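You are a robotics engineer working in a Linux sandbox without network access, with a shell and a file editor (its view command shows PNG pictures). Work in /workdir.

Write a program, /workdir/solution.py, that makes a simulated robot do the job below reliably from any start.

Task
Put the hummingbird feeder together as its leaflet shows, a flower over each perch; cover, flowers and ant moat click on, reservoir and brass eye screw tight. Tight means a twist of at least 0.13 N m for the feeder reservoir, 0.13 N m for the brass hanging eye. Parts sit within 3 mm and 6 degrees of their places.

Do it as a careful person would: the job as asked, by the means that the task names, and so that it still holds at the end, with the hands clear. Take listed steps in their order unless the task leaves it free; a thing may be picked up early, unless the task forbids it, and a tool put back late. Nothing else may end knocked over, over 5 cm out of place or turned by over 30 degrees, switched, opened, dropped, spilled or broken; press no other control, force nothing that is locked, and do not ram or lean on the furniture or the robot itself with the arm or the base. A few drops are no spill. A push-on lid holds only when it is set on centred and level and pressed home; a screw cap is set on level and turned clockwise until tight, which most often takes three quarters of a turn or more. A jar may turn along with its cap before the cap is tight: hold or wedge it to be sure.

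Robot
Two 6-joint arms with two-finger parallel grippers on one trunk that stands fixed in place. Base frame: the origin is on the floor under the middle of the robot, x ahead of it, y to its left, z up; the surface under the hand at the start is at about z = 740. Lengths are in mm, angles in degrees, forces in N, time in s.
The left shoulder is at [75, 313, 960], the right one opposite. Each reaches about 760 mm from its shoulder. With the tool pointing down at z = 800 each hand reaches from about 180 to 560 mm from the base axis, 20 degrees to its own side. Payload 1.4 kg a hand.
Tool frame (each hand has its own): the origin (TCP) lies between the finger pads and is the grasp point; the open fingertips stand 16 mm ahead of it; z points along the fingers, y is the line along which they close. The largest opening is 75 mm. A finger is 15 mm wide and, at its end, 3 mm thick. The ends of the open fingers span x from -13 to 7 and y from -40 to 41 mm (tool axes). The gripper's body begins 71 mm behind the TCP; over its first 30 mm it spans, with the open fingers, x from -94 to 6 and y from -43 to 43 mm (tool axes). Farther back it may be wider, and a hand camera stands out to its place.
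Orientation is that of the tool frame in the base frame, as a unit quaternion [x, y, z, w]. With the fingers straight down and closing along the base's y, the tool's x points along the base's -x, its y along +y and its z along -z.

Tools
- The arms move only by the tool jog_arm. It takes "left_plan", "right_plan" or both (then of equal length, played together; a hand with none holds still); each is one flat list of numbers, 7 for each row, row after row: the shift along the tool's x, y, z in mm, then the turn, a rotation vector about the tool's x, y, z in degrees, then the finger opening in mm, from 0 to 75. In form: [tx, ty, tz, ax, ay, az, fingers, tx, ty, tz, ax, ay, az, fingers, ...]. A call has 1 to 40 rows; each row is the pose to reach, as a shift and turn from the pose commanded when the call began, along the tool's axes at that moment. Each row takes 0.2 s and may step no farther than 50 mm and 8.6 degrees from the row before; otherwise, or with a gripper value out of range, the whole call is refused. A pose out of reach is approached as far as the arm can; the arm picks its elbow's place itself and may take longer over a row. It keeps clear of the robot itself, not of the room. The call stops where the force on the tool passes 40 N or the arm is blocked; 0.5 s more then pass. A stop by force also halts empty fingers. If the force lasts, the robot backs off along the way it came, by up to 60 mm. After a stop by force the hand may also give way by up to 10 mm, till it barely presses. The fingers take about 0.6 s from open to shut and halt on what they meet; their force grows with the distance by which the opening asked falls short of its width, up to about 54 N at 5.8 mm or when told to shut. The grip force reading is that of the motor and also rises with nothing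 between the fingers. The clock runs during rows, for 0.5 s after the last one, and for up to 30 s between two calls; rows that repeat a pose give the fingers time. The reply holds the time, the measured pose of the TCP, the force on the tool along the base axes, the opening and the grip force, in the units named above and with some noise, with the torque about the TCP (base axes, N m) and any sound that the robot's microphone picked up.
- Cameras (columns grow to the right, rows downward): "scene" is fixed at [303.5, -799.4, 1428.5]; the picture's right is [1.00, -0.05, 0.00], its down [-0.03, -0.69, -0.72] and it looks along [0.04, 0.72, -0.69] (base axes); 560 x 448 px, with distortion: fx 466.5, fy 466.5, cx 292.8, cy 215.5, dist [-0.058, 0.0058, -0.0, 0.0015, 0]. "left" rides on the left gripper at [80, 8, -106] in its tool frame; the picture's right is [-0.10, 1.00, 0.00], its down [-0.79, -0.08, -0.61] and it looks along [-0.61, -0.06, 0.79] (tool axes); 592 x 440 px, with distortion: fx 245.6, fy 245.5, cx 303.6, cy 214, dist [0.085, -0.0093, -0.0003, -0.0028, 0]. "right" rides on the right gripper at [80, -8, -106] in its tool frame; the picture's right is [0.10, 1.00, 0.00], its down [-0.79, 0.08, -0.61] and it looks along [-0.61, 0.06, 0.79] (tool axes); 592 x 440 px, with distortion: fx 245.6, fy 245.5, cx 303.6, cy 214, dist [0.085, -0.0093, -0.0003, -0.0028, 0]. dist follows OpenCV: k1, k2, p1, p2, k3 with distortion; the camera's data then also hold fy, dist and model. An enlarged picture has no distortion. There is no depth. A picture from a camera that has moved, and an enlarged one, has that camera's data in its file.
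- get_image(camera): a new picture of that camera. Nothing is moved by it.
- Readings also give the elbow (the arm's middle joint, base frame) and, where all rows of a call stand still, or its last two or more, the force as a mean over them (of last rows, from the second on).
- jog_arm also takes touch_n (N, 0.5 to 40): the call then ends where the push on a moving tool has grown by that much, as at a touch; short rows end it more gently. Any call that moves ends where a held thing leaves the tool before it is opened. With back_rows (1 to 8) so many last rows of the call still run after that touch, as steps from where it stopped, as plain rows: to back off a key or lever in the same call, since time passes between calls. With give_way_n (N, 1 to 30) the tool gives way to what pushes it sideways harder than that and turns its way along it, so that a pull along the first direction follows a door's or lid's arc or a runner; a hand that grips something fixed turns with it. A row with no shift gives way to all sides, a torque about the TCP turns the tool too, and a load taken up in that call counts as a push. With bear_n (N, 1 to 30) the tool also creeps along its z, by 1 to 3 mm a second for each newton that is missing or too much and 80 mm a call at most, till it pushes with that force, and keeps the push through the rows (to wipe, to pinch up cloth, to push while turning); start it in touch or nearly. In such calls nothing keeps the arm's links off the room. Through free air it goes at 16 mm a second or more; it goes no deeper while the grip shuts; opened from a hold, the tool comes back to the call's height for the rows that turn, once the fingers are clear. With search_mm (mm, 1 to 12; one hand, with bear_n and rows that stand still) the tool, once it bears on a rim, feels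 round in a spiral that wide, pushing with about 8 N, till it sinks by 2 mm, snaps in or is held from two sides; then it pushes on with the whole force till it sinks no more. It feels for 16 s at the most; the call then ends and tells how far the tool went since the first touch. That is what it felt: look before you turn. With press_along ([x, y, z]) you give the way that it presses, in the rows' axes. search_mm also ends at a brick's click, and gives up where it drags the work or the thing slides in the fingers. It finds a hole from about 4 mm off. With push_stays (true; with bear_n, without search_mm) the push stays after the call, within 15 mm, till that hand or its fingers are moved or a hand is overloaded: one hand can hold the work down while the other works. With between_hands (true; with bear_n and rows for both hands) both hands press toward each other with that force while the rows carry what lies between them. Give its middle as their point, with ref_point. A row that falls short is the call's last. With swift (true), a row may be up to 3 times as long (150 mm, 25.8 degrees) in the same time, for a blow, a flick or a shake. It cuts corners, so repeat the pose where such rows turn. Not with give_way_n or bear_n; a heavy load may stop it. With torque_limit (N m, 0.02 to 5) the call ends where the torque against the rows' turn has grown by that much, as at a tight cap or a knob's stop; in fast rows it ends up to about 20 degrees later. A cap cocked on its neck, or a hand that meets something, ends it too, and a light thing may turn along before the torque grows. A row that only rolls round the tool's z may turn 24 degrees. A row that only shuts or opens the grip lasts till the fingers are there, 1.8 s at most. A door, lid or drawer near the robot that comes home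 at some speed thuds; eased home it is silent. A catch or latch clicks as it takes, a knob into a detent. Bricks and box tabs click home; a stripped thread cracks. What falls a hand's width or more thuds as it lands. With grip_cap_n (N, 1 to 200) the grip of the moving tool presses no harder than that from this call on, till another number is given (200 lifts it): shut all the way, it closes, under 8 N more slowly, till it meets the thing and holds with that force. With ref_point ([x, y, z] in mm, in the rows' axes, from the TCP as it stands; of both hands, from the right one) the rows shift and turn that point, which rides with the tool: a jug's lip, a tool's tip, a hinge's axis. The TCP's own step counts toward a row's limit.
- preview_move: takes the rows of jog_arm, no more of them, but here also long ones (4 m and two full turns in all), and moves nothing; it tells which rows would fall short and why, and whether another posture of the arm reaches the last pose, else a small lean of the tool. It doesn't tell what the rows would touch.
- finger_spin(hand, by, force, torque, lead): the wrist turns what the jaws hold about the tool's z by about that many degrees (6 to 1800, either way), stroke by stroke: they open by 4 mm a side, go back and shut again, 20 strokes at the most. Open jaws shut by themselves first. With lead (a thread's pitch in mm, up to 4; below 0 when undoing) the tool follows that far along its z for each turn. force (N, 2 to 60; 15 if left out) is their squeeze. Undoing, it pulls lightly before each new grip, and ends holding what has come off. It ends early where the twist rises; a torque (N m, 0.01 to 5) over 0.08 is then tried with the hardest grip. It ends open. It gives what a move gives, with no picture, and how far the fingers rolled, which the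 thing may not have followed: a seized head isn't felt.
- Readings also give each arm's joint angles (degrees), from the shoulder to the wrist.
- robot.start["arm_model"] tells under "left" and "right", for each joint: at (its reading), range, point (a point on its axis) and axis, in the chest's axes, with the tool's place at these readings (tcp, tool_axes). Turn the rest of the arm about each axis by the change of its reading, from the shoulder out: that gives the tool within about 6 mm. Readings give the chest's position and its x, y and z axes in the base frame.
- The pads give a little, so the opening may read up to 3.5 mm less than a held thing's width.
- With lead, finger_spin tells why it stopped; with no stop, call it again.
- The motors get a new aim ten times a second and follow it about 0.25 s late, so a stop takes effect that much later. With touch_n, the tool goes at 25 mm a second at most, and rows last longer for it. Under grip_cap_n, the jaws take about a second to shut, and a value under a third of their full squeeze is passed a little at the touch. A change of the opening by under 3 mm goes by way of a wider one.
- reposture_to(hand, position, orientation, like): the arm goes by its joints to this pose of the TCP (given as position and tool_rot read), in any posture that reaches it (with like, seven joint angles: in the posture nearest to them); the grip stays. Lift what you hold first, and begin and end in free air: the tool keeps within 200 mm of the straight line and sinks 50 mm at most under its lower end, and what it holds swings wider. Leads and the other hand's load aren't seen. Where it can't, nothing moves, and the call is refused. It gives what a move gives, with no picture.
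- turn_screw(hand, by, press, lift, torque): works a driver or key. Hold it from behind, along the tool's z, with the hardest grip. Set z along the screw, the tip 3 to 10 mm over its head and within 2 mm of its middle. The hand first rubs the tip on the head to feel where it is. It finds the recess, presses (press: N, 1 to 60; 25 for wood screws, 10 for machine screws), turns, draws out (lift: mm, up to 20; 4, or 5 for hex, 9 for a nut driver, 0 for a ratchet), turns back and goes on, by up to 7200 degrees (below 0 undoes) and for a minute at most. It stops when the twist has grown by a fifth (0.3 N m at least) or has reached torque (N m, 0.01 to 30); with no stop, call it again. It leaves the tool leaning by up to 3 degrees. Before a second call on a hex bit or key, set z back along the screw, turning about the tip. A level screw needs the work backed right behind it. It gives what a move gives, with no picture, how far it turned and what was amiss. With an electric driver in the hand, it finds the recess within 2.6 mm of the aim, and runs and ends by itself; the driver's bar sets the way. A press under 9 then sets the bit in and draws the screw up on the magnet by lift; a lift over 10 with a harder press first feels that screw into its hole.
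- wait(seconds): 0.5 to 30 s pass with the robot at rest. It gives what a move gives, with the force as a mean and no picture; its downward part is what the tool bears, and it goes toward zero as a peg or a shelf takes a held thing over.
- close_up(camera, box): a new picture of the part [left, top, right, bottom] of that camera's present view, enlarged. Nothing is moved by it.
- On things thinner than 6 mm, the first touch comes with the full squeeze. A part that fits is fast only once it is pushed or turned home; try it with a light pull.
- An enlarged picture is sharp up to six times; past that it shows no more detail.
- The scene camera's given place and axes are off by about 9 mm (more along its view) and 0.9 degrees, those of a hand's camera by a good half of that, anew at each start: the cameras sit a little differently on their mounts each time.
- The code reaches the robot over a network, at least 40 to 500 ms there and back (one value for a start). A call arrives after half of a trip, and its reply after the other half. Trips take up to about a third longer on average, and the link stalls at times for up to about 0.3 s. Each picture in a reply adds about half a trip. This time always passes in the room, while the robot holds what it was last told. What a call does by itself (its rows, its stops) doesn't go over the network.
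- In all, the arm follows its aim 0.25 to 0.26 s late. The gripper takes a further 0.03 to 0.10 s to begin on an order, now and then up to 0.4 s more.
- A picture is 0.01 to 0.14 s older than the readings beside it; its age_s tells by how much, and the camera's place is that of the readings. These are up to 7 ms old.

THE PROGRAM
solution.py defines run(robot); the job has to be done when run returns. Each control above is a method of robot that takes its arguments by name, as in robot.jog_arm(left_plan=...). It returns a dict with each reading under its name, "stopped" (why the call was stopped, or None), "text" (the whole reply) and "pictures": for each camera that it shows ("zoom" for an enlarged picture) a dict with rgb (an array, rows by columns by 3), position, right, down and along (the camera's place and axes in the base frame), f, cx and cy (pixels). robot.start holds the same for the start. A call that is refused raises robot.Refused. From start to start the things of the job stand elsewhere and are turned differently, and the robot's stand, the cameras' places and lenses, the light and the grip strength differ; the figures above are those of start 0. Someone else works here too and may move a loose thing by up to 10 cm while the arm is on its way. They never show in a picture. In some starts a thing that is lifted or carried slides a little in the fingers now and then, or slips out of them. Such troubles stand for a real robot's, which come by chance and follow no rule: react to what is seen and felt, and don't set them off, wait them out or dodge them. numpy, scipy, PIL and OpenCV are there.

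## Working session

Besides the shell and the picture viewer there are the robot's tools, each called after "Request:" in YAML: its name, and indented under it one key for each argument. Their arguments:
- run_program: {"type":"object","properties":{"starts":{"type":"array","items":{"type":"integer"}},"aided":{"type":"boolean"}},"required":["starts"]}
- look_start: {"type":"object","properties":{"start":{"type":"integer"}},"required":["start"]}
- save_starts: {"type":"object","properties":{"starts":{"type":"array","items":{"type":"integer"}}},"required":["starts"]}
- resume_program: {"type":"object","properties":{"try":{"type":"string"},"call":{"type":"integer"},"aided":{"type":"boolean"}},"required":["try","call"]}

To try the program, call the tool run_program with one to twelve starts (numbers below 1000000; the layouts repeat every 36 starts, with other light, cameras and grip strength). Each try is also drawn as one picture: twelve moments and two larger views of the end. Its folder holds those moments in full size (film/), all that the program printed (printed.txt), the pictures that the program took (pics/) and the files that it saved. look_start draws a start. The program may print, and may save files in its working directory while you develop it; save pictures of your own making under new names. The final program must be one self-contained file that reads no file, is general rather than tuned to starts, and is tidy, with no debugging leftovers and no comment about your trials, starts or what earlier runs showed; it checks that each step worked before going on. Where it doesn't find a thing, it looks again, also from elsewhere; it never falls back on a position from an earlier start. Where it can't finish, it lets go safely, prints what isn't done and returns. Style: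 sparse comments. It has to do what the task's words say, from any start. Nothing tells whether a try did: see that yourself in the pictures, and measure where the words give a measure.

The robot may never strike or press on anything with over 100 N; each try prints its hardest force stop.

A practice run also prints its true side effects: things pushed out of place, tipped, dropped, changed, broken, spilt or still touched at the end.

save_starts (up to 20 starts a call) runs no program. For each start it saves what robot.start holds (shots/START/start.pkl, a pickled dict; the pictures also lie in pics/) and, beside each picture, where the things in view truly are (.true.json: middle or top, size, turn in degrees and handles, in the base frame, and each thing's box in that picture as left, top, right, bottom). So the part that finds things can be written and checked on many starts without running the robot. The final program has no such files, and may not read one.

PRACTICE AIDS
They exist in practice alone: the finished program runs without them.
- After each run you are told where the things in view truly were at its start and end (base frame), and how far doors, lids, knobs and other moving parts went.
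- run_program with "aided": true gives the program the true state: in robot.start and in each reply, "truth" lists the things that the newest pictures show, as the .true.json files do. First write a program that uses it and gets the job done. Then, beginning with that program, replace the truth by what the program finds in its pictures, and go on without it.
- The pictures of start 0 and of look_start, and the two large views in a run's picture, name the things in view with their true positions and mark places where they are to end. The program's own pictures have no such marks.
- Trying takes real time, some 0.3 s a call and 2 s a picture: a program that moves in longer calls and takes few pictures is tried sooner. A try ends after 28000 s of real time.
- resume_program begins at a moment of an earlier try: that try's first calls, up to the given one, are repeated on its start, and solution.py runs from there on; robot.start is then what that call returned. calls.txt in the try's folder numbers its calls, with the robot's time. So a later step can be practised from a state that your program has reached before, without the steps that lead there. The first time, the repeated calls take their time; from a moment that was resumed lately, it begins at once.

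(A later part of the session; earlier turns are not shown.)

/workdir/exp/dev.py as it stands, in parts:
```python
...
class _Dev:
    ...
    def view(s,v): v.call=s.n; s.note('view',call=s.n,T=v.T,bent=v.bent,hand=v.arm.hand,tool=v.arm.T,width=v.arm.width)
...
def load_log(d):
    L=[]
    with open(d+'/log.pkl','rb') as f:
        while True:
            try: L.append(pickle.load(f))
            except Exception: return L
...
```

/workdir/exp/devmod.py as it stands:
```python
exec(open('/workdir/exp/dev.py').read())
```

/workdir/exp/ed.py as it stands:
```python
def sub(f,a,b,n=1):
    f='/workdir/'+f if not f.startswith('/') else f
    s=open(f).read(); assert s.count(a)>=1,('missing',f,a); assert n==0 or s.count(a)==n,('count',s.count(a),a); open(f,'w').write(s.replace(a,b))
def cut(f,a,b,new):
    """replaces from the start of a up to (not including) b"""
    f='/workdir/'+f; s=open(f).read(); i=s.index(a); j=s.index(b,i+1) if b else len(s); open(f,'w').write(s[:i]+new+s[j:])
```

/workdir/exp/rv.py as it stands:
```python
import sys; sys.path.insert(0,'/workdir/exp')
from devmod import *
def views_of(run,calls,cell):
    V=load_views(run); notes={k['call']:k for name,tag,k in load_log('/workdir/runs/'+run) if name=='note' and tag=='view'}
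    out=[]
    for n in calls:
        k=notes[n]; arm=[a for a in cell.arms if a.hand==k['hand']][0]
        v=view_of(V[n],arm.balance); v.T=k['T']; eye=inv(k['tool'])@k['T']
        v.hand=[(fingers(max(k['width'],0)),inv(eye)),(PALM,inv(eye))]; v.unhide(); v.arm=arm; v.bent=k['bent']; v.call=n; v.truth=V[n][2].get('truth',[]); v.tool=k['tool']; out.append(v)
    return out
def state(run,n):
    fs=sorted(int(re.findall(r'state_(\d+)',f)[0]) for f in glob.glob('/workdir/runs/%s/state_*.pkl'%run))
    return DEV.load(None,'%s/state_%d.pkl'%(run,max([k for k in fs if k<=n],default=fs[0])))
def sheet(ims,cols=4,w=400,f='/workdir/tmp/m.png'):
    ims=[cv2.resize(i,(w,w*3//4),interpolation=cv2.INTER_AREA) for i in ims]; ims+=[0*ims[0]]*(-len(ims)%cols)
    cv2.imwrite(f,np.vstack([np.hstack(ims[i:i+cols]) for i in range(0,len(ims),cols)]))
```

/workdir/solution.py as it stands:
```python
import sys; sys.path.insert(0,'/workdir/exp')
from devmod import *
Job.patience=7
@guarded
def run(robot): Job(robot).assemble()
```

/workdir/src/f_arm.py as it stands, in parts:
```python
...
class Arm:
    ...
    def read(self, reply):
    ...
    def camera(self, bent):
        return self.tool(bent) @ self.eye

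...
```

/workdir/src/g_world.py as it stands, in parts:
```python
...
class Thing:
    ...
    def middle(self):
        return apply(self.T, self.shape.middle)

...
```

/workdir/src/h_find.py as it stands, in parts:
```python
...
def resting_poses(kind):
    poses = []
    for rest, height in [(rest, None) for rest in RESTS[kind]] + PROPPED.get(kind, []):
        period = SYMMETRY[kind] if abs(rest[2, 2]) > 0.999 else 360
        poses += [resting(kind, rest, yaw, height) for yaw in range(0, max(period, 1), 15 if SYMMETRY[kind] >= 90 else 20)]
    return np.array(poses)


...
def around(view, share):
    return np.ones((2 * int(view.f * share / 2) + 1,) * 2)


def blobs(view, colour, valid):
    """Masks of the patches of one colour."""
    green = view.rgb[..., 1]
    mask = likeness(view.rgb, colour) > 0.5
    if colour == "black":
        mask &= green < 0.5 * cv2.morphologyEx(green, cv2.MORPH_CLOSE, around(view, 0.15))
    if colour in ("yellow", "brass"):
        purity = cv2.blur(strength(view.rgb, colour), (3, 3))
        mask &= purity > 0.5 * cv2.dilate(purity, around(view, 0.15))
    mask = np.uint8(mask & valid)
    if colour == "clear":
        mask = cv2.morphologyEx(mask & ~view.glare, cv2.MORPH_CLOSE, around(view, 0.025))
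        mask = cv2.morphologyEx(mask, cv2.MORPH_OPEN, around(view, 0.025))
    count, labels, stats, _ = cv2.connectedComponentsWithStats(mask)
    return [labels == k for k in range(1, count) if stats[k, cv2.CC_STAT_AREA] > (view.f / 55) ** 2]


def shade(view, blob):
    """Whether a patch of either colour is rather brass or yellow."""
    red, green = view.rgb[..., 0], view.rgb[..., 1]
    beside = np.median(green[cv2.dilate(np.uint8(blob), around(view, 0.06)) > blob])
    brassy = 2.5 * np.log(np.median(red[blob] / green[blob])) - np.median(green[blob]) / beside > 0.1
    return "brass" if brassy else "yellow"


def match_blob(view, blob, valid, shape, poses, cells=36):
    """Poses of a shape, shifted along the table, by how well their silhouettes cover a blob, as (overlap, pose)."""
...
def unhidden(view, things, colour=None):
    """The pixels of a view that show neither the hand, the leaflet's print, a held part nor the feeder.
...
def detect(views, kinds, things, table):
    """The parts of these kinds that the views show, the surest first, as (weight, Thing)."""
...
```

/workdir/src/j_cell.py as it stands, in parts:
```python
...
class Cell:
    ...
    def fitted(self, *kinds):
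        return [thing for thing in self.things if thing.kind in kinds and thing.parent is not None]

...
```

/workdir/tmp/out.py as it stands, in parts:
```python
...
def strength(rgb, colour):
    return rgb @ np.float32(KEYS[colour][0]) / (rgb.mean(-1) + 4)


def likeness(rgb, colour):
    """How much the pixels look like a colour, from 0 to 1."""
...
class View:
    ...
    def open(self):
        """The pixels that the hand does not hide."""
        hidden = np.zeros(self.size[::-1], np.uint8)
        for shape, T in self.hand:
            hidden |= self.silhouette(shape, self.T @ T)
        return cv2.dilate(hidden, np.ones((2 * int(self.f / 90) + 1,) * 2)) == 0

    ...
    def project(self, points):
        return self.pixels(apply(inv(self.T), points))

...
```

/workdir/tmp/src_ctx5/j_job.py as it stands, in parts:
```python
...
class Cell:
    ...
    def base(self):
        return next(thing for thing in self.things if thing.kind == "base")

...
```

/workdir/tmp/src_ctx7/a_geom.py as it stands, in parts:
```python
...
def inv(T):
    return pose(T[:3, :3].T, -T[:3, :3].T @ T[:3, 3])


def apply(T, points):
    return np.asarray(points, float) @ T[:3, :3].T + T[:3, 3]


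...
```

```bash
cd /workdir && cat > tmp/q1.py <<'E'
exec(open('/workdir/exp/rv.py').read())
run='046_start36'; c=state(run,1634)
vs=views_of(run,[1601,1604,1607,1610,1613,1642,1645,1648,1651,1654][:5],c)
ims=[]
for v in vs:
    im=np.clip(v.rgb,0,255).astype(np.uint8)[...,::-1].copy()
    u=v.project(np.array([[726,315,761.]]))[0]
    val=unhidden(v,c.things,'brass')
    bl=blobs(v,'brass',val)
    for b in bl:
        cv2.drawContours(im,cv2.findContours(np.uint8(b),0,1)[0],-1,(255,0,0),1)
        p=np.argwhere(b).mean(0)[::-1]
        if norm(p-u)<40:
            m=match_blob(v,b,val|b,SHAPES['eye'],resting_poses('eye'))
            print(v.call,'blob',b.sum(),shade(v,b),[(round(o,2),T[:3,3].round()) for o,T in m[:2]])
    print(v.call,u.round(), v.T[:3,3].round())
    ims.append(im)
    x,y=u.astype(int)
    if 40<x<550 and 30<y<410: ims.append(cv2.resize(im[y-30:y+30,x-40:x+40],None,fx=6,fy=6,interpolation=0))
sheet(ims,4,400)
E
python3 tmp/q1.py
```

```text
1601 [377. 242.] [ 323.  374. 1088.]
1604 [340. 309.] [ 190.  517. 1100.]
1607 blob 28 brass []
1607 [271. 202.] [ 397.  516. 1066.]
1610 blob 70 brass [(np.float64(0.26), array([726., 313., 740.])), (np.float64(0.25), array([724., 313., 740.]))]
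1610 [410. 130.] [ 397.  243. 1064.]
1613 [473. 273.] [ 190.  228. 1099.]
```

View /workdir/tmp/m.png

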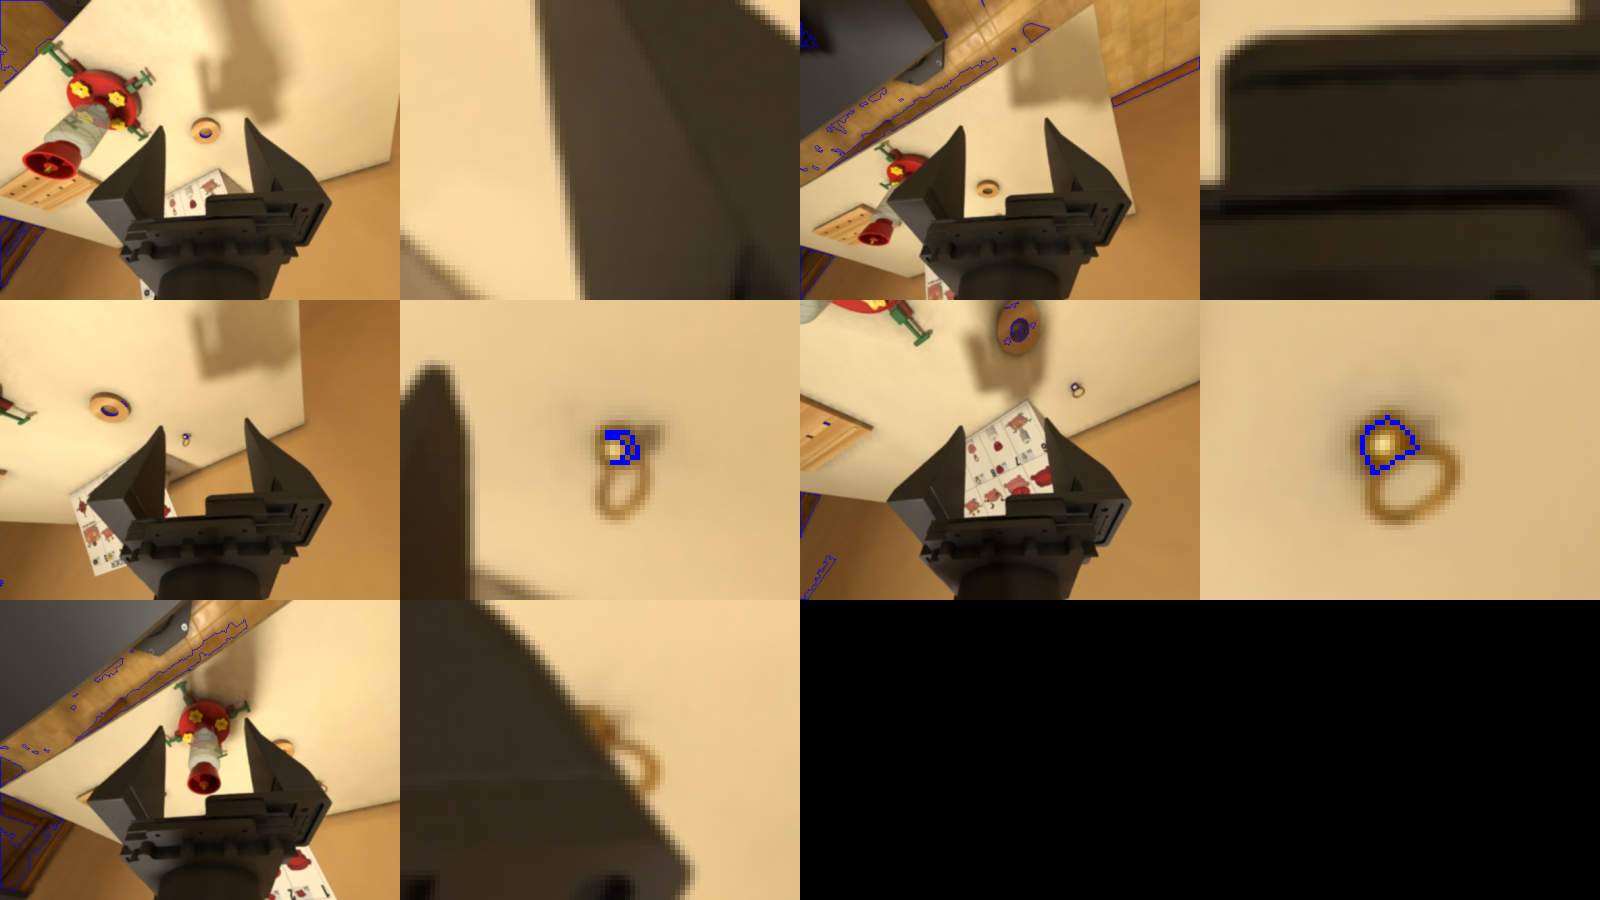

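```bash
cd /workdir && ls runs | tr '\n' ' '; du -sh runs; df -h /workdir | tail -1; cat exp/devmod.py | head -150
```

```text
002_start0 003_start0 004_start10 004_start2 004_start3 004_start7 005_start0 005_start13 005_start16 005_start2 005_start3 005_start4 005_start7 005_start9 006_start0 007_start10 007_start16 007_start18 007_start2 008_start16 008_start18 008_start2 009_start16 009_start18 010_start16 011_start36 011_start37 011_start39 011_start40 011_start41 011_start42 011_start43 011_start46 011_start48 011_start53 011_start54 011_start55 012_start16 013_start16 014_start16 015_start16 016_start16 017_start16 018_start16 019_start16 020_start16 021_start16 022_start16 023_start16 024_start16 025_start16 026_start16 027_start16 028_start16 029_start16 030_start16 031_start16 032_start16 033_start16 034_start16 035_start16 036_start16 037_start16 038_start16 039_start16 040_start16 041_start16 042_start12 042_start16 042_start2 042_start6 043_start11 043_start12 043_start16 043_start2 043_start6 043_start7 044_start16 045_start0 045_start10 045_start11 045_start12 045_start16 045_start17 045_start2 045_start3 045_start4 045_start5 045_start6 045_start7 046_start36 046_start38 046_start43 046_start46 7.4G	runs
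/dev/vda        252G  9.7G   72G  12% /
exec(open('/workdir/exp/dev.py').read())
```

```bash
cd /workdir && cat exp/dev.py | cut -c1-200; cat dev.sh; ls shots | tr '\n' ' '
```

```text
import os; os.environ['OPENBLAS_NUM_THREADS']='1'
import sys,pickle,time,glob,json
sys.path.insert(0,'/workdir/exp'); sys.path.insert(0,'/workdir')
PIXEL_ORIGIN=-0.5; EDGE_BIAS=0.25
class _Dev:
    n=0; t=0; f=None; truth={}
    def log(s,name,k,r):
        s.n+=1; s.t=r.get('time',s.t)
        if s.f is None: s.f=open('log.pkl','wb')
        if r.get('heard'): s.say('HEARD',r['heard'])
        if r.get('pictures'):
            for t in r.get('truth',[]): s.seen[t['name'],tuple(t['centre'])]=thing_of(t)
        q=dict(r); q['pictures']={c:{a:b for a,b in p.items() if a!='rgb'} for c,p in r.get('pictures',{}).items()}
        pickle.dump((name,k,q),s.f); s.f.flush()
    def note(s,tag,**k):
        if s.f: pickle.dump(('note',tag,k),s.f); s.f.flush()
    def settle(s,arm,i,miss): s.note('settle',i=i,miss=miss,q=arm.q,aim=arm.aim,hand=arm.hand)
    def text(s,r): return ' | '.join(l for l in r['text'].split('\n') if not l.startswith(('left_','right_','chest','time','right joints','left joints')))
    quiet=False
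    def route(s,arm,spare,ends,n):
        if spare<0 or ends<5: s.say('route',arm.hand,'spare %.1f ends %.1f stops %d'%(spare,ends,n))
    def fit(s,view,shape,T0,found,tag,quiet=False):
        if not (quiet or s.quiet): s.say('fit',tag,'score %.2f shown %.2f'%(found.score,found.shown),gap(T0,found.T))
        os.makedirs('dbg',exist_ok=True); cv2.imwrite('dbg/%03d_%s.jpg'%(view.call,tag.replace(' ','_')),draw(view,shape,found.T,txt='%d %s %.2f'%(view.call,tag,found.score)))
    def view(s,v): v.call=s.n; s.note('view',call=s.n,T=v.T,bent=v.bent,hand=v.arm.hand,tool=v.arm.T,width=v.arm.width)
    def save(s,cell,name='state'):
        r=cell.robot; cell.robot=None; cs=[a.call for a in cell.arms]
        for a in cell.arms: a.call=None
        pickle.dump((s.n,cell),open('%s_%d.pkl'%(name,s.n),'wb')); cell.robot=r
        for a,c in zip(cell.arms,cs): a.call=c
    def load(s,robot,f):
        s.n,cell=pickle.load(open('/workdir/runs/'+f,'rb')); cell.robot=robot
        for a in cell.arms: a.call=cell.call; a.__dict__.setdefault('failures',[])
        cell.__dict__.setdefault('tried',[])
        for t in cell.things: [t.__dict__.setdefault(k,v) for k,v in (('looks',0),('misses',0),('pressed',False),('bias',np.eye(4)))]
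        return cell
    out=None
    def say(s,*a): print('[%d %.0fs %.0fc]'%(s.n,s.t,time.process_time()),*a,file=s.out or sys.stdout,flush=True)
    def plan(s,part,p,via): s.say('plan',part.kind,part.middle.round(),'tilt %.0f'%angle_between(part.T[:3,2],UP),'cost %.1f'%p.cost,p.arm.hand,'lean',p.grasp.lean,'w',p.grasp.width,'open',p.opening,'
    def survey(s,c):
        out=[]
        for t in c.things:
            u=[x for x in s.seen.values() if x.kind==t.kind]
            if u and not t.parent: m=lambda x: x.middle if x.shape else x.T[:3,3]; out.append('%s %.0f'%(t.kind[:3],min(norm(m(t)-m(x)) for x in u)))
        s.say('survey errors',' '.join(out)); s.save(c)
    def trouble(s,c,t):
        import traceback; s.say('TROUBLE',t,' < '.join('%s:%d'%(x.name,x.lineno) for x in traceback.extract_tb(t.__traceback__)[::-1][:6])); s.save(c)
    seen={}
DEV=_Dev()
for _f in sorted(glob.glob('/workdir/src/*.py')): exec(compile(open(_f).read(),_f,'exec'))
cv2.setNumThreads(1); np.set_printoptions(precision=2,suppress=True,linewidth=170)
def draw(view,shape,T,im=None,txt='',gain=1.25):
    if im is None: im=np.clip(view.rgb[:,:,::-1]*gain,0,255).astype(np.uint8).copy()
    o=Outline(view,shape,T,5)
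    for u,ou in zip(view.project(apply(T,o.points)),o.outer): cv2.circle(im,(int(u[0]*8+.5),int(u[1]*8+.5)),11,(255,0,0) if ou else (255,255,0),-1,cv2.LINE_AA,3)
    if txt: cv2.putText(im,txt,(4,28),0,0.9,(255,255,255),2)
    return im
NAMES={'feeder base':'base','feeder cover':'cover','perch':'perch','feeder flower':'flower','rubber gasket':'gasket','ant moat':'moat','brass hanging eye':'eye','feeder reservoir':'reservoir','drying 
def thing_of(t):
    k=NAMES[t['name']]; c=np.array(t['centre']); R=rot_z(t['yaw'])
    if k=='leaflet': R=rot_z(t['yaw']+90); return Thing(k,pose(R,np.r_[c[:2]-96*R[:2,0],TABLE]))
    if k not in SHAPES: return Thing(k,pose(R,np.r_[c[:2],TABLE]))
    if k=='perch': R=R@rot_y(23)
    if k=='flower': R=R@rot_z(30)
    return Thing(k,pose(R,c-R@SHAPES[k].middle))
def load_log(d):
    L=[]
    with open(d+'/log.pkl','rb') as f:
        while True:
            try: L.append(pickle.load(f))
            except Exception: return L
def guarded(f):
    def run(robot):
        DEV.out=open('say.txt','w')
        try: f(robot)
        except Exception as e:
            import traceback; DEV.say('CRASH',repr(e),' < '.join('%s:%d'%(x.name,x.lineno) for x in traceback.extract_tb(e.__traceback__)[::-1][:7]))
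        DEV.say('end'); print('end',DEV.n,'calls %.0f s, cpu %.0f'%(DEV.t,time.process_time()))
    return run
def truth(c,arm,*kinds):
    r=c.call('get_image',camera=arm.hand)
    DEV.say('truth',[(NAMES[t['name']],t['centre'],t['yaw'],t.get('tilt')) for t in r['truth'] if NAMES[t['name']] in kinds])
def kinds(c,k): return [t for t in c.things if t.kind==k]
def load_views(d,n0=0):
    """call number -> (View as given, log record) for a run; n0 = calls repeated before it"""
    from PIL import Image
    files=sorted([f for f in glob.glob('/workdir/runs/'+d+'/pics/*.png') if not os.path.basename(f).startswith('000')],key=lambda f:int(os.path.basename(f).split('_')[0]))
    out={}; n=n0; i=0
    for name,k,r in load_log('/workdir/runs/'+d):
        if name=='note': continue
        n+=1
        for cam,p in r.get('pictures',{}).items():
            out[n]=(files[i],p,r); i+=1
    return out
def view_of(rec,balance=1.0):
    from PIL import Image
    return View(dict(rec[1],rgb=np.array(Image.open(rec[0]).convert('RGB'))),balance)
#!/bin/bash
cat > /workdir/solution.py <<F
import sys; sys.path.insert(0,'/workdir/exp')
from devmod import *
Job.patience=${1:-5}
@guarded
def run(robot): Job(robot).assemble()
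F
0 1 10 11 12 13 14 15 16 17 18 19 2 3 4 5 6 7 8 9 
```

```bash
cd /workdir && cat > tmp/tours.py <<'E'
exec(open('/workdir/exp/rv.py').read())
def tours(runs):
    for run in runs:
        say=open('/workdir/runs/%s/say.txt'%run).read()
        ends=[int(m) for m in re.findall(r'\[(\d+) [^\]]*\] survey errors',say)]
        n=0; imgs=[]
        for name,k,r in load_log('/workdir/runs/'+run):
            if name=='note': continue
            n+=1
            if name=='get_image': imgs.append(n)
        notes={k['call'] for name,tag,k in load_log('/workdir/runs/'+run) if name=='note' and tag=='view'}
        last=0
        for e in ends:
            calls=[i for i in imgs if last<i<=e and i in notes][-10:]; last=e
            c=state(run,e)
            vs=views_of(run,calls,c)
            for v in vs: v.T=v.arm.camera(v.bent)
            truth={}
            for v in vs:
                for t in v.truth:
                    if t['name'] in NAMES: truth[NAMES[t['name']],tuple(np.round(np.array(t['centre'])/8))]=(NAMES[t['name']],np.array(t['centre'],float))
            yield run,e,c,vs,list(truth.values())
E
cat > tmp/d1.py <<'E'
exec(open('/workdir/tmp/tours.py').read())
kinds_=sys.argv[1].split(',')
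for run,e,c,vs,truth in tours(sys.argv[2:]):
    things=[t for t in c.things if t.kind=='robot' or t.root is c.base]+c.table.things
    want=[k for k in kinds_ if len(c.fitted(k))<COUNTS[k]]
    if not want: continue
    found=detect(vs,want,things,c.table); out=[]
    for k in want:
        tr=[p for kk,p in truth if kk==k and norm(p[:2]-c.base.middle[:2])>100]
        f=[(w,t) for w,t in found if t.kind==k]
        good=[max([w for w,t in f if norm(t.middle[:2]-p[:2])<32],default=0) for p in tr]
        bad=max([(w,t.middle[:2].round().tolist()) for w,t in f if all(norm(t.middle[:2]-p[:2])>32 for p in tr)],default=(0,''))
        out.append('%s %s vs %.2f %s%s'%(k,np.round(good,2),bad[0],bad[1],' <<<' if good and min(good)<=bad[0] else ''))
    print(run[:3]+'_'+run[9:],e,len(vs),' | '.join(out),flush=True)
E
(timeout 550 python3 tmp/d1.py eye,flower 046_start36 046_start46 046_start38 046_start43 045_start0 045_start17 > tmp/d1a.txt 2>&1 &  timeout 550 python3 tmp/d1.py eye,flower 045_start2 045_start3 045_start4 045_start5 045_start6 045_start7 045_start10 045_start11 045_start12 045_start16 > tmp/d1b.txt 2>&1; wait); cat tmp/d1a.txt tmp/d1b.txt
```

```text
046_36 74 10 eye [0.01] vs 0.07 [529.0, 660.0] <<< | flower [0.73 0.26 0.19 0.2 ] vs 0.00 [316.0, -555.0]
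046_36 476 10 eye [0.01] vs 0.02 [556.0, 266.0] <<< | flower [0.82 0.32 0.18 0.18] vs 0.03 [245.0, -100.0]
046_36 711 10 eye [0] vs 0.09 [420.0, -368.0] <<< | flower [0.67 0.11 0.3  0.58] vs 0.00 
046_36 1135 10 eye [0.02] vs 0.07 [430.0, -560.0] <<< | flower [0.22] vs 0.64 [396.0, 6.0] <<<
046_36 1293 10 eye [0.] vs 0.04 [555.0, 258.0] <<<
046_36 1634 10 eye [0] vs 0.09 [421.0, -365.0] <<<
046_36 1675 10 eye [0.] vs 0.07 [429.0, -555.0] <<<
046_46 73 10 eye [0.04] vs 0.02 [413.0, 547.0] | flower [0.53 0.25 0.49 0.91] vs 0.00 [501.0, -55.0]
046_38 73 10 eye [0.08] vs 0.01 [357.0, -405.0] | flower [0.89 0.14 0.35 0.18] vs 0.00 
046_43 73 10 eye [0.07] vs 0.08 [492.0, -675.0] <<< | flower [0.15 0.68 0.89 0.32] vs 0.00 [550.0, -366.0]
046_43 550 10 eye [0.11] vs 0.03 [423.0, -417.0] | flower [0.25 0.37] vs 0.00 
045_0 74 10 eye [0.01] vs 0.05 [959.0, -212.0] <<< | flower [0.84 0.15 0.17 0.23] vs 0.02 [355.0, -557.0]
045_0 432 10 eye [0.01] vs 0.03 [557.0, 259.0] <<< | flower [1.13 0.51 0.17 0.22] vs 0.00 
045_0 575 10 eye [0.01] vs 0.09 [423.0, -367.0] <<< | flower [1.02 0.41 0.35 0.65] vs 0.00 
045_0 626 10 eye [0.01] vs 0.02 [523.0, 661.0] <<< | flower [0.9  0.35 0.17 0.29] vs 0.01 [353.0, -555.0]
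045_0 673 10 eye [0.01] vs 0.02 [558.0, 256.0] <<< | flower [1.07 0.51 0.17 0.22] vs 0.00 
045_17 73 10 eye [0.05] vs 0.05 [655.0, 223.0] | flower [0.48 0.67 0.38 0.72] vs 0.00 
045_17 471 10 eye [0.04] vs 0.05 [387.0, -607.0] <<< | flower [0.32 0.58 0.26 0.66] vs 0.00 [457.0, 606.0]
045_17 541 10 eye [0.13] vs 0.00 [659.0, 205.0] | flower [0.4  0.49 0.38 0.52] vs 0.00 [455.0, -608.0]
045_17 1059 10 eye [0.02] vs 0.05 [649.0, 194.0] <<<
045_2 73 10 eye [0.06] vs 0.02 [361.0, -409.0] | flower [0.89 0.22 0.36 0.2 ] vs 0.00 
045_2 292 10 eye [0.07] vs 0.07 [895.0, -136.0] <<< | flower [0.94 0.06 0.41 0.04] vs 0.00 
045_3 74 10 eye [0.05] vs 0.06 [389.0, -419.0] <<< | flower [0.2  0.58 1.11 0.79] vs 0.00 [530.0, -159.0]
045_3 304 10 eye [0.03] vs 0.01 [495.0, 203.0] | flower [0.16 0.76 1.07 0.98] vs 0.07 [173.0, -290.0]
045_3 422 10 eye [0.17] vs 0.02 [578.0, -179.0] | flower [0.2  0.53 1.19 0.99] vs 0.00 [360.0, -409.0]
045_3 504 10 eye [0.06] vs 0.01 [355.0, -231.0] | flower [0.27 0.73 1.13 1.09] vs 0.00 [511.0, -61.0]
045_3 566 10 eye [0.02] vs 0.01 [498.0, 200.0] | flower [0.33 0.63 1.05 0.92] vs 0.04 [174.0, -290.0]
045_4 73 10 eye [0.] vs 0.03 [610.0, 166.0] <<< | flower [0.39 0.61 0.49 0.63] vs 0.00 [644.0, -189.0]
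045_5 74 10 eye [0.] vs 0.05 [593.0, 358.0] <<< | flower [0.39 0.78 0.85 0.43] vs 0.03 [274.0, 528.0]
045_5 148 10 eye [0.01] vs 0.02 [461.0, 771.0] <<< | flower [0.35 0.47 0.56 0.41] vs 0.02 [268.0, 473.0]
045_5 245 10 eye [0.01] vs 0.02 [401.0, -375.0] <<< | flower [0.4  0.58 0.73 0.44] vs 0.01 [388.0, -310.0]
045_5 676 10 eye [0.01] vs 0.04 [592.0, 355.0] <<< | flower [0.41 0.73 0.22 0.43] vs 0.00 
045_5 718 10 eye [0.03] vs 0.00 [582.0, 361.0] | flower [0.38 0.45 0.44 0.4 ] vs 0.04 [277.0, 27.0]
045_6 73 10 eye [0.05] vs 0.02 [901.0, -360.0] | flower [0.69 0.69 0.11 0.18] vs 0.00 
045_6 452 10 eye [0.04] vs 0.04 [357.0, -493.0] <<< | flower [0.68 0.1  0.23] vs 0.00 
045_7 73 10 eye [0.05] vs 0.01 [474.0, 150.0] | flower [0.12 0.65 0.81 0.35] vs 0.00 [394.0, 547.0]
045_7 314 10 eye [0.11] vs 0.09 [410.0, 569.0] | flower [0.18 0.49 0.8  0.38] vs 0.00 
045_7 435 10 eye [0.07] vs 0.02 [388.0, -460.0] | flower [0.27 0.74 0.93 0.5 ] vs 0.03 [258.0, 157.0]
045_7 511 10 eye [0.03] vs 0.02 [442.0, 153.0] | flower [0.08 0.63 0.87 0.34] vs 0.01 [505.0, 555.0]
045_7 587 10 eye [0.09] vs 0.07 [410.0, 571.0] | flower [0.2  0.48 0.8  0.36] vs 0.04 [360.0, 194.0]
045_10 73 10 eye [0.04] vs 0.02 [411.0, 548.0] | flower [0.34 0.21 0.47 0.91] vs 0.00 [502.0, -49.0]
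045_10 208 10 eye [0.01] vs 0.01 [524.0, -268.0] | flower [0.61 0.29 0.36 0.67] vs 0.00 
045_10 271 10 eye [0.02] vs 0.00 [520.0, -502.0] | flower [0.54 0.24 0.67 0.69] vs 0.00 [415.0, -422.0]
045_10 346 10 eye [0.07] vs 0.03 [606.0, -660.0] | flower [0.66 0.2  0.58 0.92] vs 0.00 
045_10 420 10 eye [0.02] vs 0.01 [524.0, -268.0] | flower [0.74 0.32 0.47 0.65] vs 0.01 [511.0, -26.0]
045_11 74 10 eye [0.02] vs 0.00 [495.0, 264.0] | flower [0.64 0.22 0.62 0.63] vs 0.00 
045_11 325 10 eye [0.01] vs 0.02 [540.0, -569.0] <<< | flower [0.37 0.04 0.37 0.48] vs 0.00 
045_11 432 10 eye [0.06] vs 0.00 [450.0, -286.0] | flower [0.37 0.32 0.51 0.8 ] vs 0.00 [581.0, -195.0]
045_11 574 10 eye [0.07] vs 0.08 [414.0, -564.0] <<< | flower [0.46 0.22 0.28 0.59] vs 0.01 [582.0, -214.0]
045_11 674 10 eye [0.02] vs 0.00 [426.0, -194.0] | flower [0.43 0.04 0.35 0.43] vs 0.01 [578.0, -272.0]
045_12 74 10 eye [0.15] vs 0.04 [230.0, 275.0] | flower [0.21 0.58 0.47 0.2 ] vs 0.00 
045_12 206 10 eye [0.06] vs 0.01 [411.0, -401.0] | flower [0.19 0.79 0.46 0.17] vs 0.00 [234.0, -301.0]
045_12 805 10 eye [0.07] vs 0.01 [236.0, -421.0]
045_12 849 10 eye [0.21] vs 0.01 [418.0, 515.0]
045_12 927 10 eye [0.06] vs 0.01 [408.0, -396.0]
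045_16 74 10 eye [0.05] vs 0.00 [366.0, -244.0] | flower [0.9  0.13 0.28 0.23] vs 0.00 
045_16 422 10 eye [0.02] vs 0.01 [496.0, 258.0] | flower [0.74 0.32 0.25 0.18] vs 0.00 
045_16 878 10 eye [0.07] vs 0.01 [542.0, -557.0]
```

```bash
cd /workdir && cp -r src tmp/src_046 && cat > tmp/e1.py <<'E'
import sys; sys.path.insert(0,'/workdir/exp')
from ed import *
sub('h_find','''        mask &= purity > 0.5 * cv2.dilate(purity, around(view, 0.15))
''','''        mask &= purity > 0.5 * cv2.dilate(purity, around(view, 0.15))
    if colour == "brass":
        mask &= cv2.morphologyEx(purity, cv2.MORPH_TOPHAT, around(view, 0.15)) > 0.15
        wires = cv2.morphologyEx(strength(view.rgb, colour), cv2.MORPH_TOPHAT, np.ones((6, 6)))
        mask = ndimage.binary_propagation(mask, np.ones((3, 3)), mask | (wires > np.maximum(0.4 * cv2.dilate(wires, None), 0.08)))
''')
E
cat exp/ed.py; head -30 src/a_geom.py
```

```text
def sub(f,a,b,n=1):
    f='/workdir/'+f if not f.startswith('/') else f
    s=open(f).read(); assert s.count(a)>=1,('missing',f,a); assert n==0 or s.count(a)==n,('count',s.count(a),a); open(f,'w').write(s.replace(a,b))
def cut(f,a,b,new):
    """replaces from the start of a up to (not including) b"""
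    f='/workdir/'+f; s=open(f).read(); i=s.index(a); j=s.index(b,i+1) if b else len(s); open(f,'w').write(s[:i]+new+s[j:])
"""Assembles the hummingbird feeder in the order of its leaflet.

Lengths are in mm and angles in degrees. A pose is a 4 x 4 matrix in the base frame.
"""
import collections
import contextlib
import functools
import itertools
import re

import cv2
import numpy as np
from scipy.spatial import ConvexHull
from scipy.spatial.transform import Rotation

TABLE = 740.0
UP = np.array([0.0, 0.0, 1.0])
DOWN = np.diag([-1.0, 1.0, -1.0])
HANDS = ("left", "right")
norm = np.linalg.norm


# ---------------------------------------------------------------- poses

def rot(vector):
    return cv2.Rodrigues(np.radians(np.asarray(vector, float)))[0]


def rot_x(angle):
    return rot([angle, 0, 0])
```

```bash
cd /workdir && sed -i "s#sub('h_find'#sub('src/h_find.py'#" tmp/e1.py && python3 tmp/e1.py && sed -i 's/^from scipy.spatial import ConvexHull/from scipy import ndimage\nfrom scipy.spatial import ConvexHull/' src/a_geom.py && cat > tmp/d2.py <<'E'
exec(open('/workdir/tmp/tours.py').read())
ims=[]
for run,e,c,vs,truth in tours(sys.argv[1:]):
    eye=[p for k,p in truth if k=='eye']
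    if not eye: continue
    for v in vs:
        u=v.project(eye[0][None])[0]; x,y=u.astype(int)
        if not(30<x<560 and 24<y<410 and v.open[y,x]) or apply(inv(v.T),eye[0])[2]<50: continue
        im=np.clip(v.rgb,0,255).astype(np.uint8)[...,::-1].copy(); val=unhidden(v,c.things,'brass'); o=0
        big=cv2.resize(im[y-21:y+21,x-28:x+28],None,fx=4,fy=4,interpolation=0)
        for b in blobs(v,'brass',val):
            bb=cv2.resize(np.uint8(b[y-21:y+21,x-28:x+28]),None,fx=4,fy=4,interpolation=0)
            if bb.any():
                cv2.drawContours(big,cv2.findContours(bb,1,1)[0],-1,(255,0,0),1)
                m=match_blob(v,b,val|b,SHAPES['eye'],resting_poses('eye'))
                if m: o=max(o,m[0][0]); cv2.putText(big,shade(v,b)[0],(200,20),0,0.7,(0,0,255),2)
        cv2.putText(big,'%.2f'%o,(2,20),0,0.7,(0,0,255),2); ims.append(big)
    if len(ims)>47: break
sheet(ims[:48],8,200)
E
python3 tmp/d2.py 046_start46 046_start38 045_start4 045_start5 046_start36
```

```text
(no output)
```

View /workdir/tmp/m.png

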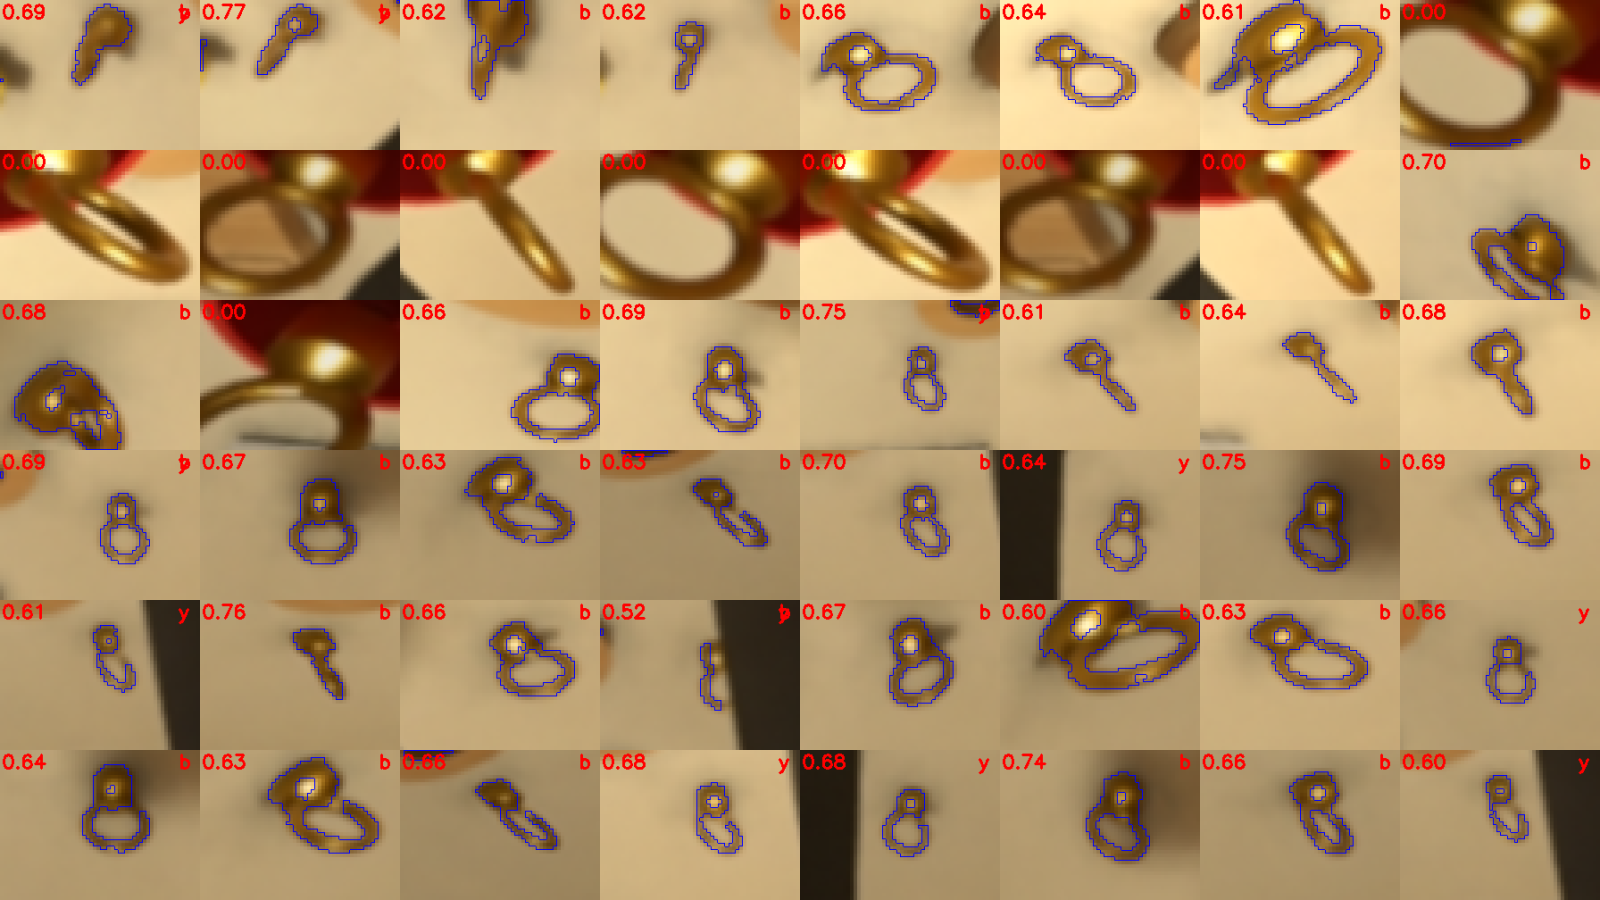

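```bash
cd /workdir && cat > tmp/e1.py <<'E'
import sys; sys.path.insert(0,'/workdir/exp')
from ed import *
sub('src/h_find.py','''    brassy = 2.5''','''    blob = blob & (likeness(view.rgb, "brass") > 0.5)
    brassy = 2.5''')
E
python3 tmp/e1.py; (timeout 550 python3 tmp/d1.py eye,flower 046_start36 046_start46 046_start38 046_start43 045_start0 045_start17 045_start16 045_start12 > tmp/d1a.txt 2>&1 &  timeout 550 python3 tmp/d1.py eye,flower 045_start2 045_start3 045_start4 045_start5 045_start6 045_start7 045_start10 045_start11  > tmp/d1b.txt 2>&1; wait); cat tmp/d1a.txt tmp/d1b.txt | sed 's/\.0,/,/g; s/\.0\]/]/g' | awk '{ if ($0 ~ /<<</ || NR%4==0) print }'
```

```text
numpy/_core/_methods.py:144: RuntimeWarning: invalid value encountered in divide
046_36 1135 10 eye [0.34] vs 0.06 [429, -560] | flower [0.22] vs 0.64 [396, 6] <<<
046_46 73 10 eye [0.4] vs 0.00 [878, -267] | flower [0.53 0.25 0.49 0.91] vs 0.00 [501, -55]
045_0 74 10 eye [0.27] vs 0.04 [565, 151] | flower [0.84 0.15 0.17 0.23] vs 0.02 [355, -557]
045_0 673 10 eye [0.35] vs 0.04 [560, 255] | flower [1.07 0.51 0.17 0.22] vs 0.00 
045_17 1059 10 eye [0.49] vs 0.05 [650, 194]
045_12 74 10 eye [0.77] vs 0.02 [414, 519] | flower [0.21 0.58 0.47 0.2 ] vs 0.00 
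045_12 927 10 eye [0.93] vs 0.05 [236, 229]
numpy/_core/_methods.py:144: RuntimeWarning: invalid value encountered in divide
045_3 304 10 eye [0.48] vs 0.03 [495, 202] | flower [0.16 0.76 1.07 0.98] vs 0.07 [173, -290]
045_4 73 10 eye [0.84] vs 0.04 [596, 158] | flower [0.39 0.61 0.49 0.63] vs 0.00 [644, -189]
045_5 676 10 eye [0.48] vs 0.07 [592, 355] | flower [0.41 0.73 0.22 0.43] vs 0.00 
045_7 73 10 eye [0.33] vs 0.00 [474, 150] | flower [0.12 0.65 0.81 0.35] vs 0.00 [394, 547]
045_7 587 10 eye [0.47] vs 0.01 [450, 128] | flower [0.2  0.48 0.8  0.36] vs 0.04 [360, 194]
045_10 346 10 eye [0.84] vs 0.03 [592, -661] | flower [0.66 0.2  0.58 0.92] vs 0.00 [405, 550]
045_11 432 10 eye [0.43] vs 0.00 [506, -558] | flower [0.37 0.32 0.51 0.8 ] vs 0.00 [581, -195]
```

```bash
cd /workdir && cat > tmp/e1.py <<'E'
import sys; sys.path.insert(0,'/workdir/exp')
from ed import *
cut('src/h_find.py','def blobs(','    if colour == "clear":\n        mask = cv2.morph','''def blobs(view, colour, valid):
    """Masks of the patches of one colour."""
    green = view.rgb[..., 1]
    mask = (likeness(view.rgb, colour) > 0.5) & valid
    if colour == "black":
        mask &= green < 0.5 * cv2.morphologyEx(green, cv2.MORPH_CLOSE, around(view, 0.15))
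    if colour in ("yellow", "brass"):
        purity = cv2.blur(strength(view.rgb, colour), (3, 3))
        mask &= purity > 0.5 * cv2.dilate(purity, around(view, 0.15))
    if colour == "brass":
        mask &= cv2.morphologyEx(purity, cv2.MORPH_TOPHAT, around(view, 0.15)) > 0.15
        ridges = cv2.morphologyEx(strength(view.rgb, colour), cv2.MORPH_TOPHAT, np.ones((6, 6)))
        wires = valid & (ridges > np.maximum(0.4 * cv2.dilate(ridges, None), 0.08))
        mask = ndimage.binary_propagation(mask, np.ones((3, 3)), mask | wires)
    mask = np.uint8(mask)
''')
E
python3 tmp/e1.py; K=perch,gasket,reservoir,moat,cover; (timeout 570 python3 tmp/d1.py $K 046_start36 046_start46 046_start38 046_start43 045_start17 045_start16 045_start12 > tmp/d1a.txt 2>&1 &  timeout 570 python3 tmp/d1.py $K 045_start2 045_start3 045_start4 045_start5 045_start6 045_start7 045_start10 045_start11  > tmp/d1b.txt 2>&1; wait); cat tmp/d1a.txt tmp/d1b.txt | sed 's/\.0,/,/g; s/\.0\]/]/g; s/ vs 0.0[0-2] \(\[[-0-9, ]*\]\)\?//g; s/ 10 / /' | cut -c1-200
```

```text
046_36 74 perch [0.62 0.45 0.59 0.53] vs 0.03 [317, 45] | gasket [0.45] vs 0.11 [964, -223] | reservoir [0.51] vs 0.14 [686, 397] | moat [0.58] vs 0.08 [542, 240] | cover [1.2]
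046_36 476 perch [0.39 0.59 0.37] vs 0.06 [573, 172] | gasket [0.31] | reservoir [0.37] vs 0.13 [691, 383] | moat [1.33]
046_36 711 perch [0.44 0.45 0.73] | gasket [0.59] vs 0.05 [552, 253] | reservoir [0.45] vs 0.11 [682, 324] | moat [0.44] vs 0.15 [546, 252]
046_36 1135 gasket [0.47] vs 0.06 [554, 255] | reservoir [0] vs 0.43 [657, 367] <<< | moat [0.7] vs 0.10 [550, 237]
046_36 1293 gasket [0.2] | reservoir [0.39] vs 0.12 [688, 380] | moat [1.4] vs 0.14 [399, -192]
046_46 73 perch [0.62 0.47 0.5  0.4 ] vs 0.09 [533, -71] | gasket [0.53] vs 0.19 [885, -265] | reservoir [0.14] | moat [1.68] | cover [1.23] vs 0.03 [474, -374]
046_38 73 perch [0.83 1.19 0.9  0.88] vs 0.04 [567, -178] | gasket [0.37] vs 0.09 [904, -132] | reservoir [0.26] vs 0.14 [483, -61] | moat [1.23] | cover [0.85]
046_43 73 perch [0.94 0.87 0.76 0.37] | gasket [0.83] vs 0.18 [484, 148] | reservoir [0.61] | moat [1.21] | cover [1.08]
046_43 550 gasket [1.] vs 0.25 [484, 153] | reservoir [0.64] | moat [1.55]
045_17 73 perch [1.04 0.75 0.39 0.92] | gasket [0.75] vs 0.30 [650, 199] | reservoir [0.52] vs 0.16 [743, 305] | moat [1.28] | cover [1.]
045_17 471 perch [0.67] | gasket [0.76] vs 0.15 [651, 199] | reservoir [0.34] vs 0.13 [744, 316] | moat [1.52]
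045_17 541 perch [0.84] | gasket [0.84] vs 0.32 [651, 194] | reservoir [0.42] vs 0.12 [740, 289] | moat [1.55]
045_17 1059 moat [1.37] vs 0.09 [502, 225]
045_16 74 perch [0.99 0.36 0.93 0.48] vs 0.03 [315, -428] | gasket [0.48] | reservoir [0.91] | moat [1.1] | cover [1.01]
045_16 422 gasket [0.81] vs 0.22 [501, 258] | reservoir [0.94] | moat [0.82] vs 0.21 [429, 397]
045_12 74 perch [0.88 0.57 0.69 0.2 ] | gasket [0.82] vs 0.19 [555, 103] | reservoir [0.97] vs 0.21 [583, 50] | moat [1.86] | cover [1.16]
045_12 206 perch [0.66 0.75 0.43 0.2 ] | gasket [1.07] vs 0.28 [550, 104] | reservoir [0.45] vs 0.10 [267, 16] | moat [1.86] vs 0.09 [386, 265] | cover [1.27]
045_12 805 gasket [0.91] vs 0.41 [551, 99] | reservoir [0.62] vs 0.03 [540, -65] | moat [1.86]
045_12 849 gasket [1.22] vs 0.26 [550, 100] | reservoir [0.93] vs 0.05 [259, 40] | moat [1.92]
045_12 927 reservoir [0.52] vs 0.07 [588, -33] | moat [2.22]
045_2 73 perch [0.79 1.14 0.89 1.01] | gasket [0.34] vs 0.10 [906, -138] | reservoir [0.4] | moat [1.02] | cover [0.95]
045_2 292 perch [0.93 1.09 0.98] vs 0.03 [271, 64] | gasket [0.83] vs 0.12 [902, -135] | reservoir [0.92] vs 0.04 [540, 251] | moat [0.57]
045_3 74 perch [0.38 0.34 0.25 0.92] | gasket [0.89] vs 0.10 [886, 117] | reservoir [0.53] | moat [1.6] | cover [1.1]
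045_3 304 perch [0.23 0.82] | gasket [0.96] vs 0.13 [494, 205] | reservoir [0.61] | moat [1.69] vs 0.15 [555, 325]
045_3 422 perch [0.31 0.71] | gasket [0.87] | reservoir [0.59] | moat [1.6]
045_3 504 perch [0.28 0.84] vs 0.03 [540, -84] | gasket [0.92] vs 0.05 [889, 117] | reservoir [0.6] | moat [1.72]
045_3 566 perch [0.24 0.84] | gasket [1.1] vs 0.13 [497, 203] | reservoir [0.6] vs 0.04 [196, 57] | moat [1.79] vs 0.15 [559, 322]
045_4 73 perch [0.39 0.71 0.52 0.74] vs 0.03 [643, -226] | gasket [0.66] vs 0.23 [604, 156] | reservoir [0.97] vs 0.18 [552, 429] | moat [1.43] vs 0.11 [598, 166] | cover [1.42]
045_5 74 perch [0.85 0.7  0.75 0.7 ] | gasket [0.66] vs 0.23 [595, 360] | reservoir [0.9] vs 0.15 [386, 110] | moat [0.49] | cover [0.99]
045_5 148 perch [0.66 0.49 0.69 0.63] | gasket [0.69] vs 0.13 [579, 368] | reservoir [0.56] | moat [1.15] vs 0.08 [416, 276] | cover [0.84]
045_5 245 perch [0.74 0.81 0.82 0.23] vs 0.03 [606, -70] | gasket [0.37] vs 0.21 [597, 359] | reservoir [0.72] vs 0.09 [374, 105] | moat [0.34] | cover [1.19]
045_5 676 gasket [0.72] vs 0.27 [592, 357] | reservoir [0.65] vs 0.12 [373, 107] | moat [0.3] vs 0.06 [581, 348]
045_5 718 gasket [0.69] vs 0.25 [582, 369] | reservoir [0.45] vs 0.08 [384, 113] | moat [1.55]
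045_6 73 perch [1.22 0.28 0.7  0.2 ] vs 0.03 [590, -407] | gasket [0.63] vs 0.10 [908, -364] | reservoir [0.78] vs 0.20 [580, -26] | moat [2.1] | cover [1.23]
045_6 452 gasket [1.03] vs 0.10 [500, 122] | reservoir [1.51] vs 0.17 [521, 312] | moat [2.28]
045_7 73 perch [0.69 0.63 0.6  0.31] | gasket [0.54] vs 0.06 [479, 152] | reservoir [0.37] | moat [1.25] | cover [1.13]
045_7 314 perch [0.   0.15] vs 0.17 [479, 46] <<< | gasket [0.62] vs 0.11 [484, 160] | reservoir [0.4] vs 0.13 [312, 390] | moat [1.14] vs 0.21 [397, 353]
045_7 435 perch [0.38 0.56] | gasket [0.56] | reservoir [0.25] vs 0.06 [319, 291] | moat [1.21]
045_7 511 perch [0.33 0.31] vs 0.06 [474, 31] | gasket [0.39] vs 0.03 [490, 164] | reservoir [0.41] vs 0.12 [316, 382] | moat [1.2]
045_7 587 perch [0.62 0.18] | gasket [0.69] vs 0.05 [484, 158] | reservoir [0.45] vs 0.15 [314, 390] | moat [1.17] vs 0.09 [395, 343]
045_10 73 perch [0.56 0.41 0.44 0.43] | gasket [0.61] | reservoir [0.09] | moat [1.55] | cover [1.11] vs 0.03 [480, -378]
045_10 208 perch [0.24 0.12 0.17] | gasket [0.63] vs 0.03 [662, -248] | reservoir [0.2] vs 0.06 [329, 349] | moat [2.15] vs 0.03 [392, -79]
045_10 271 perch [0.71 0.31 0.32 0.58] | gasket [0.89] vs 0.05 [651, 163] | reservoir [0.18] vs 0.04 [223, -55] | moat [1.62]
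045_10 346 perch [0.37 0.34 0.33 0.38] | gasket [0.66] vs 0.03 [654, 164] | reservoir [0.1] | moat [1.59]
045_10 420 perch [0.24 0.14 0.19] vs 0.05 [367, -50] | gasket [0.59] vs 0.09 [484, 153] | reservoir [0.22] vs 0.07 [330, 349] | moat [2.18] vs 0.08 [587, 213]
045_11 74 perch [0.45 0.52 0.38 0.77] | gasket [0.33] vs 0.06 [904, 235] | reservoir [0.76] vs 0.03 [520, 129] | moat [1.18] | cover [0.89]
045_11 325 perch [0.64 0.35 0.27] vs 0.16 [367, 20] | gasket [0.51] vs 0.26 [494, 254] | reservoir [0.6] vs 0.17 [546, 50] | moat [0.81] vs 0.43 [485, 327]
045_11 432 perch [0.4  0.48 0.04] | gasket [0.17] | reservoir [0.49] | moat [1.49]
045_11 574 perch [0.34 0.33] | gasket [0.37] | reservoir [0.43] | moat [1.46] vs 0.08 [487, 245]
045_11 674 perch [0.43] | gasket [0.39] vs 0.23 [492, 253] | reservoir [0.55] vs 0.14 [428, -102] | moat [0.76] vs 0.49 [481, 329]
```

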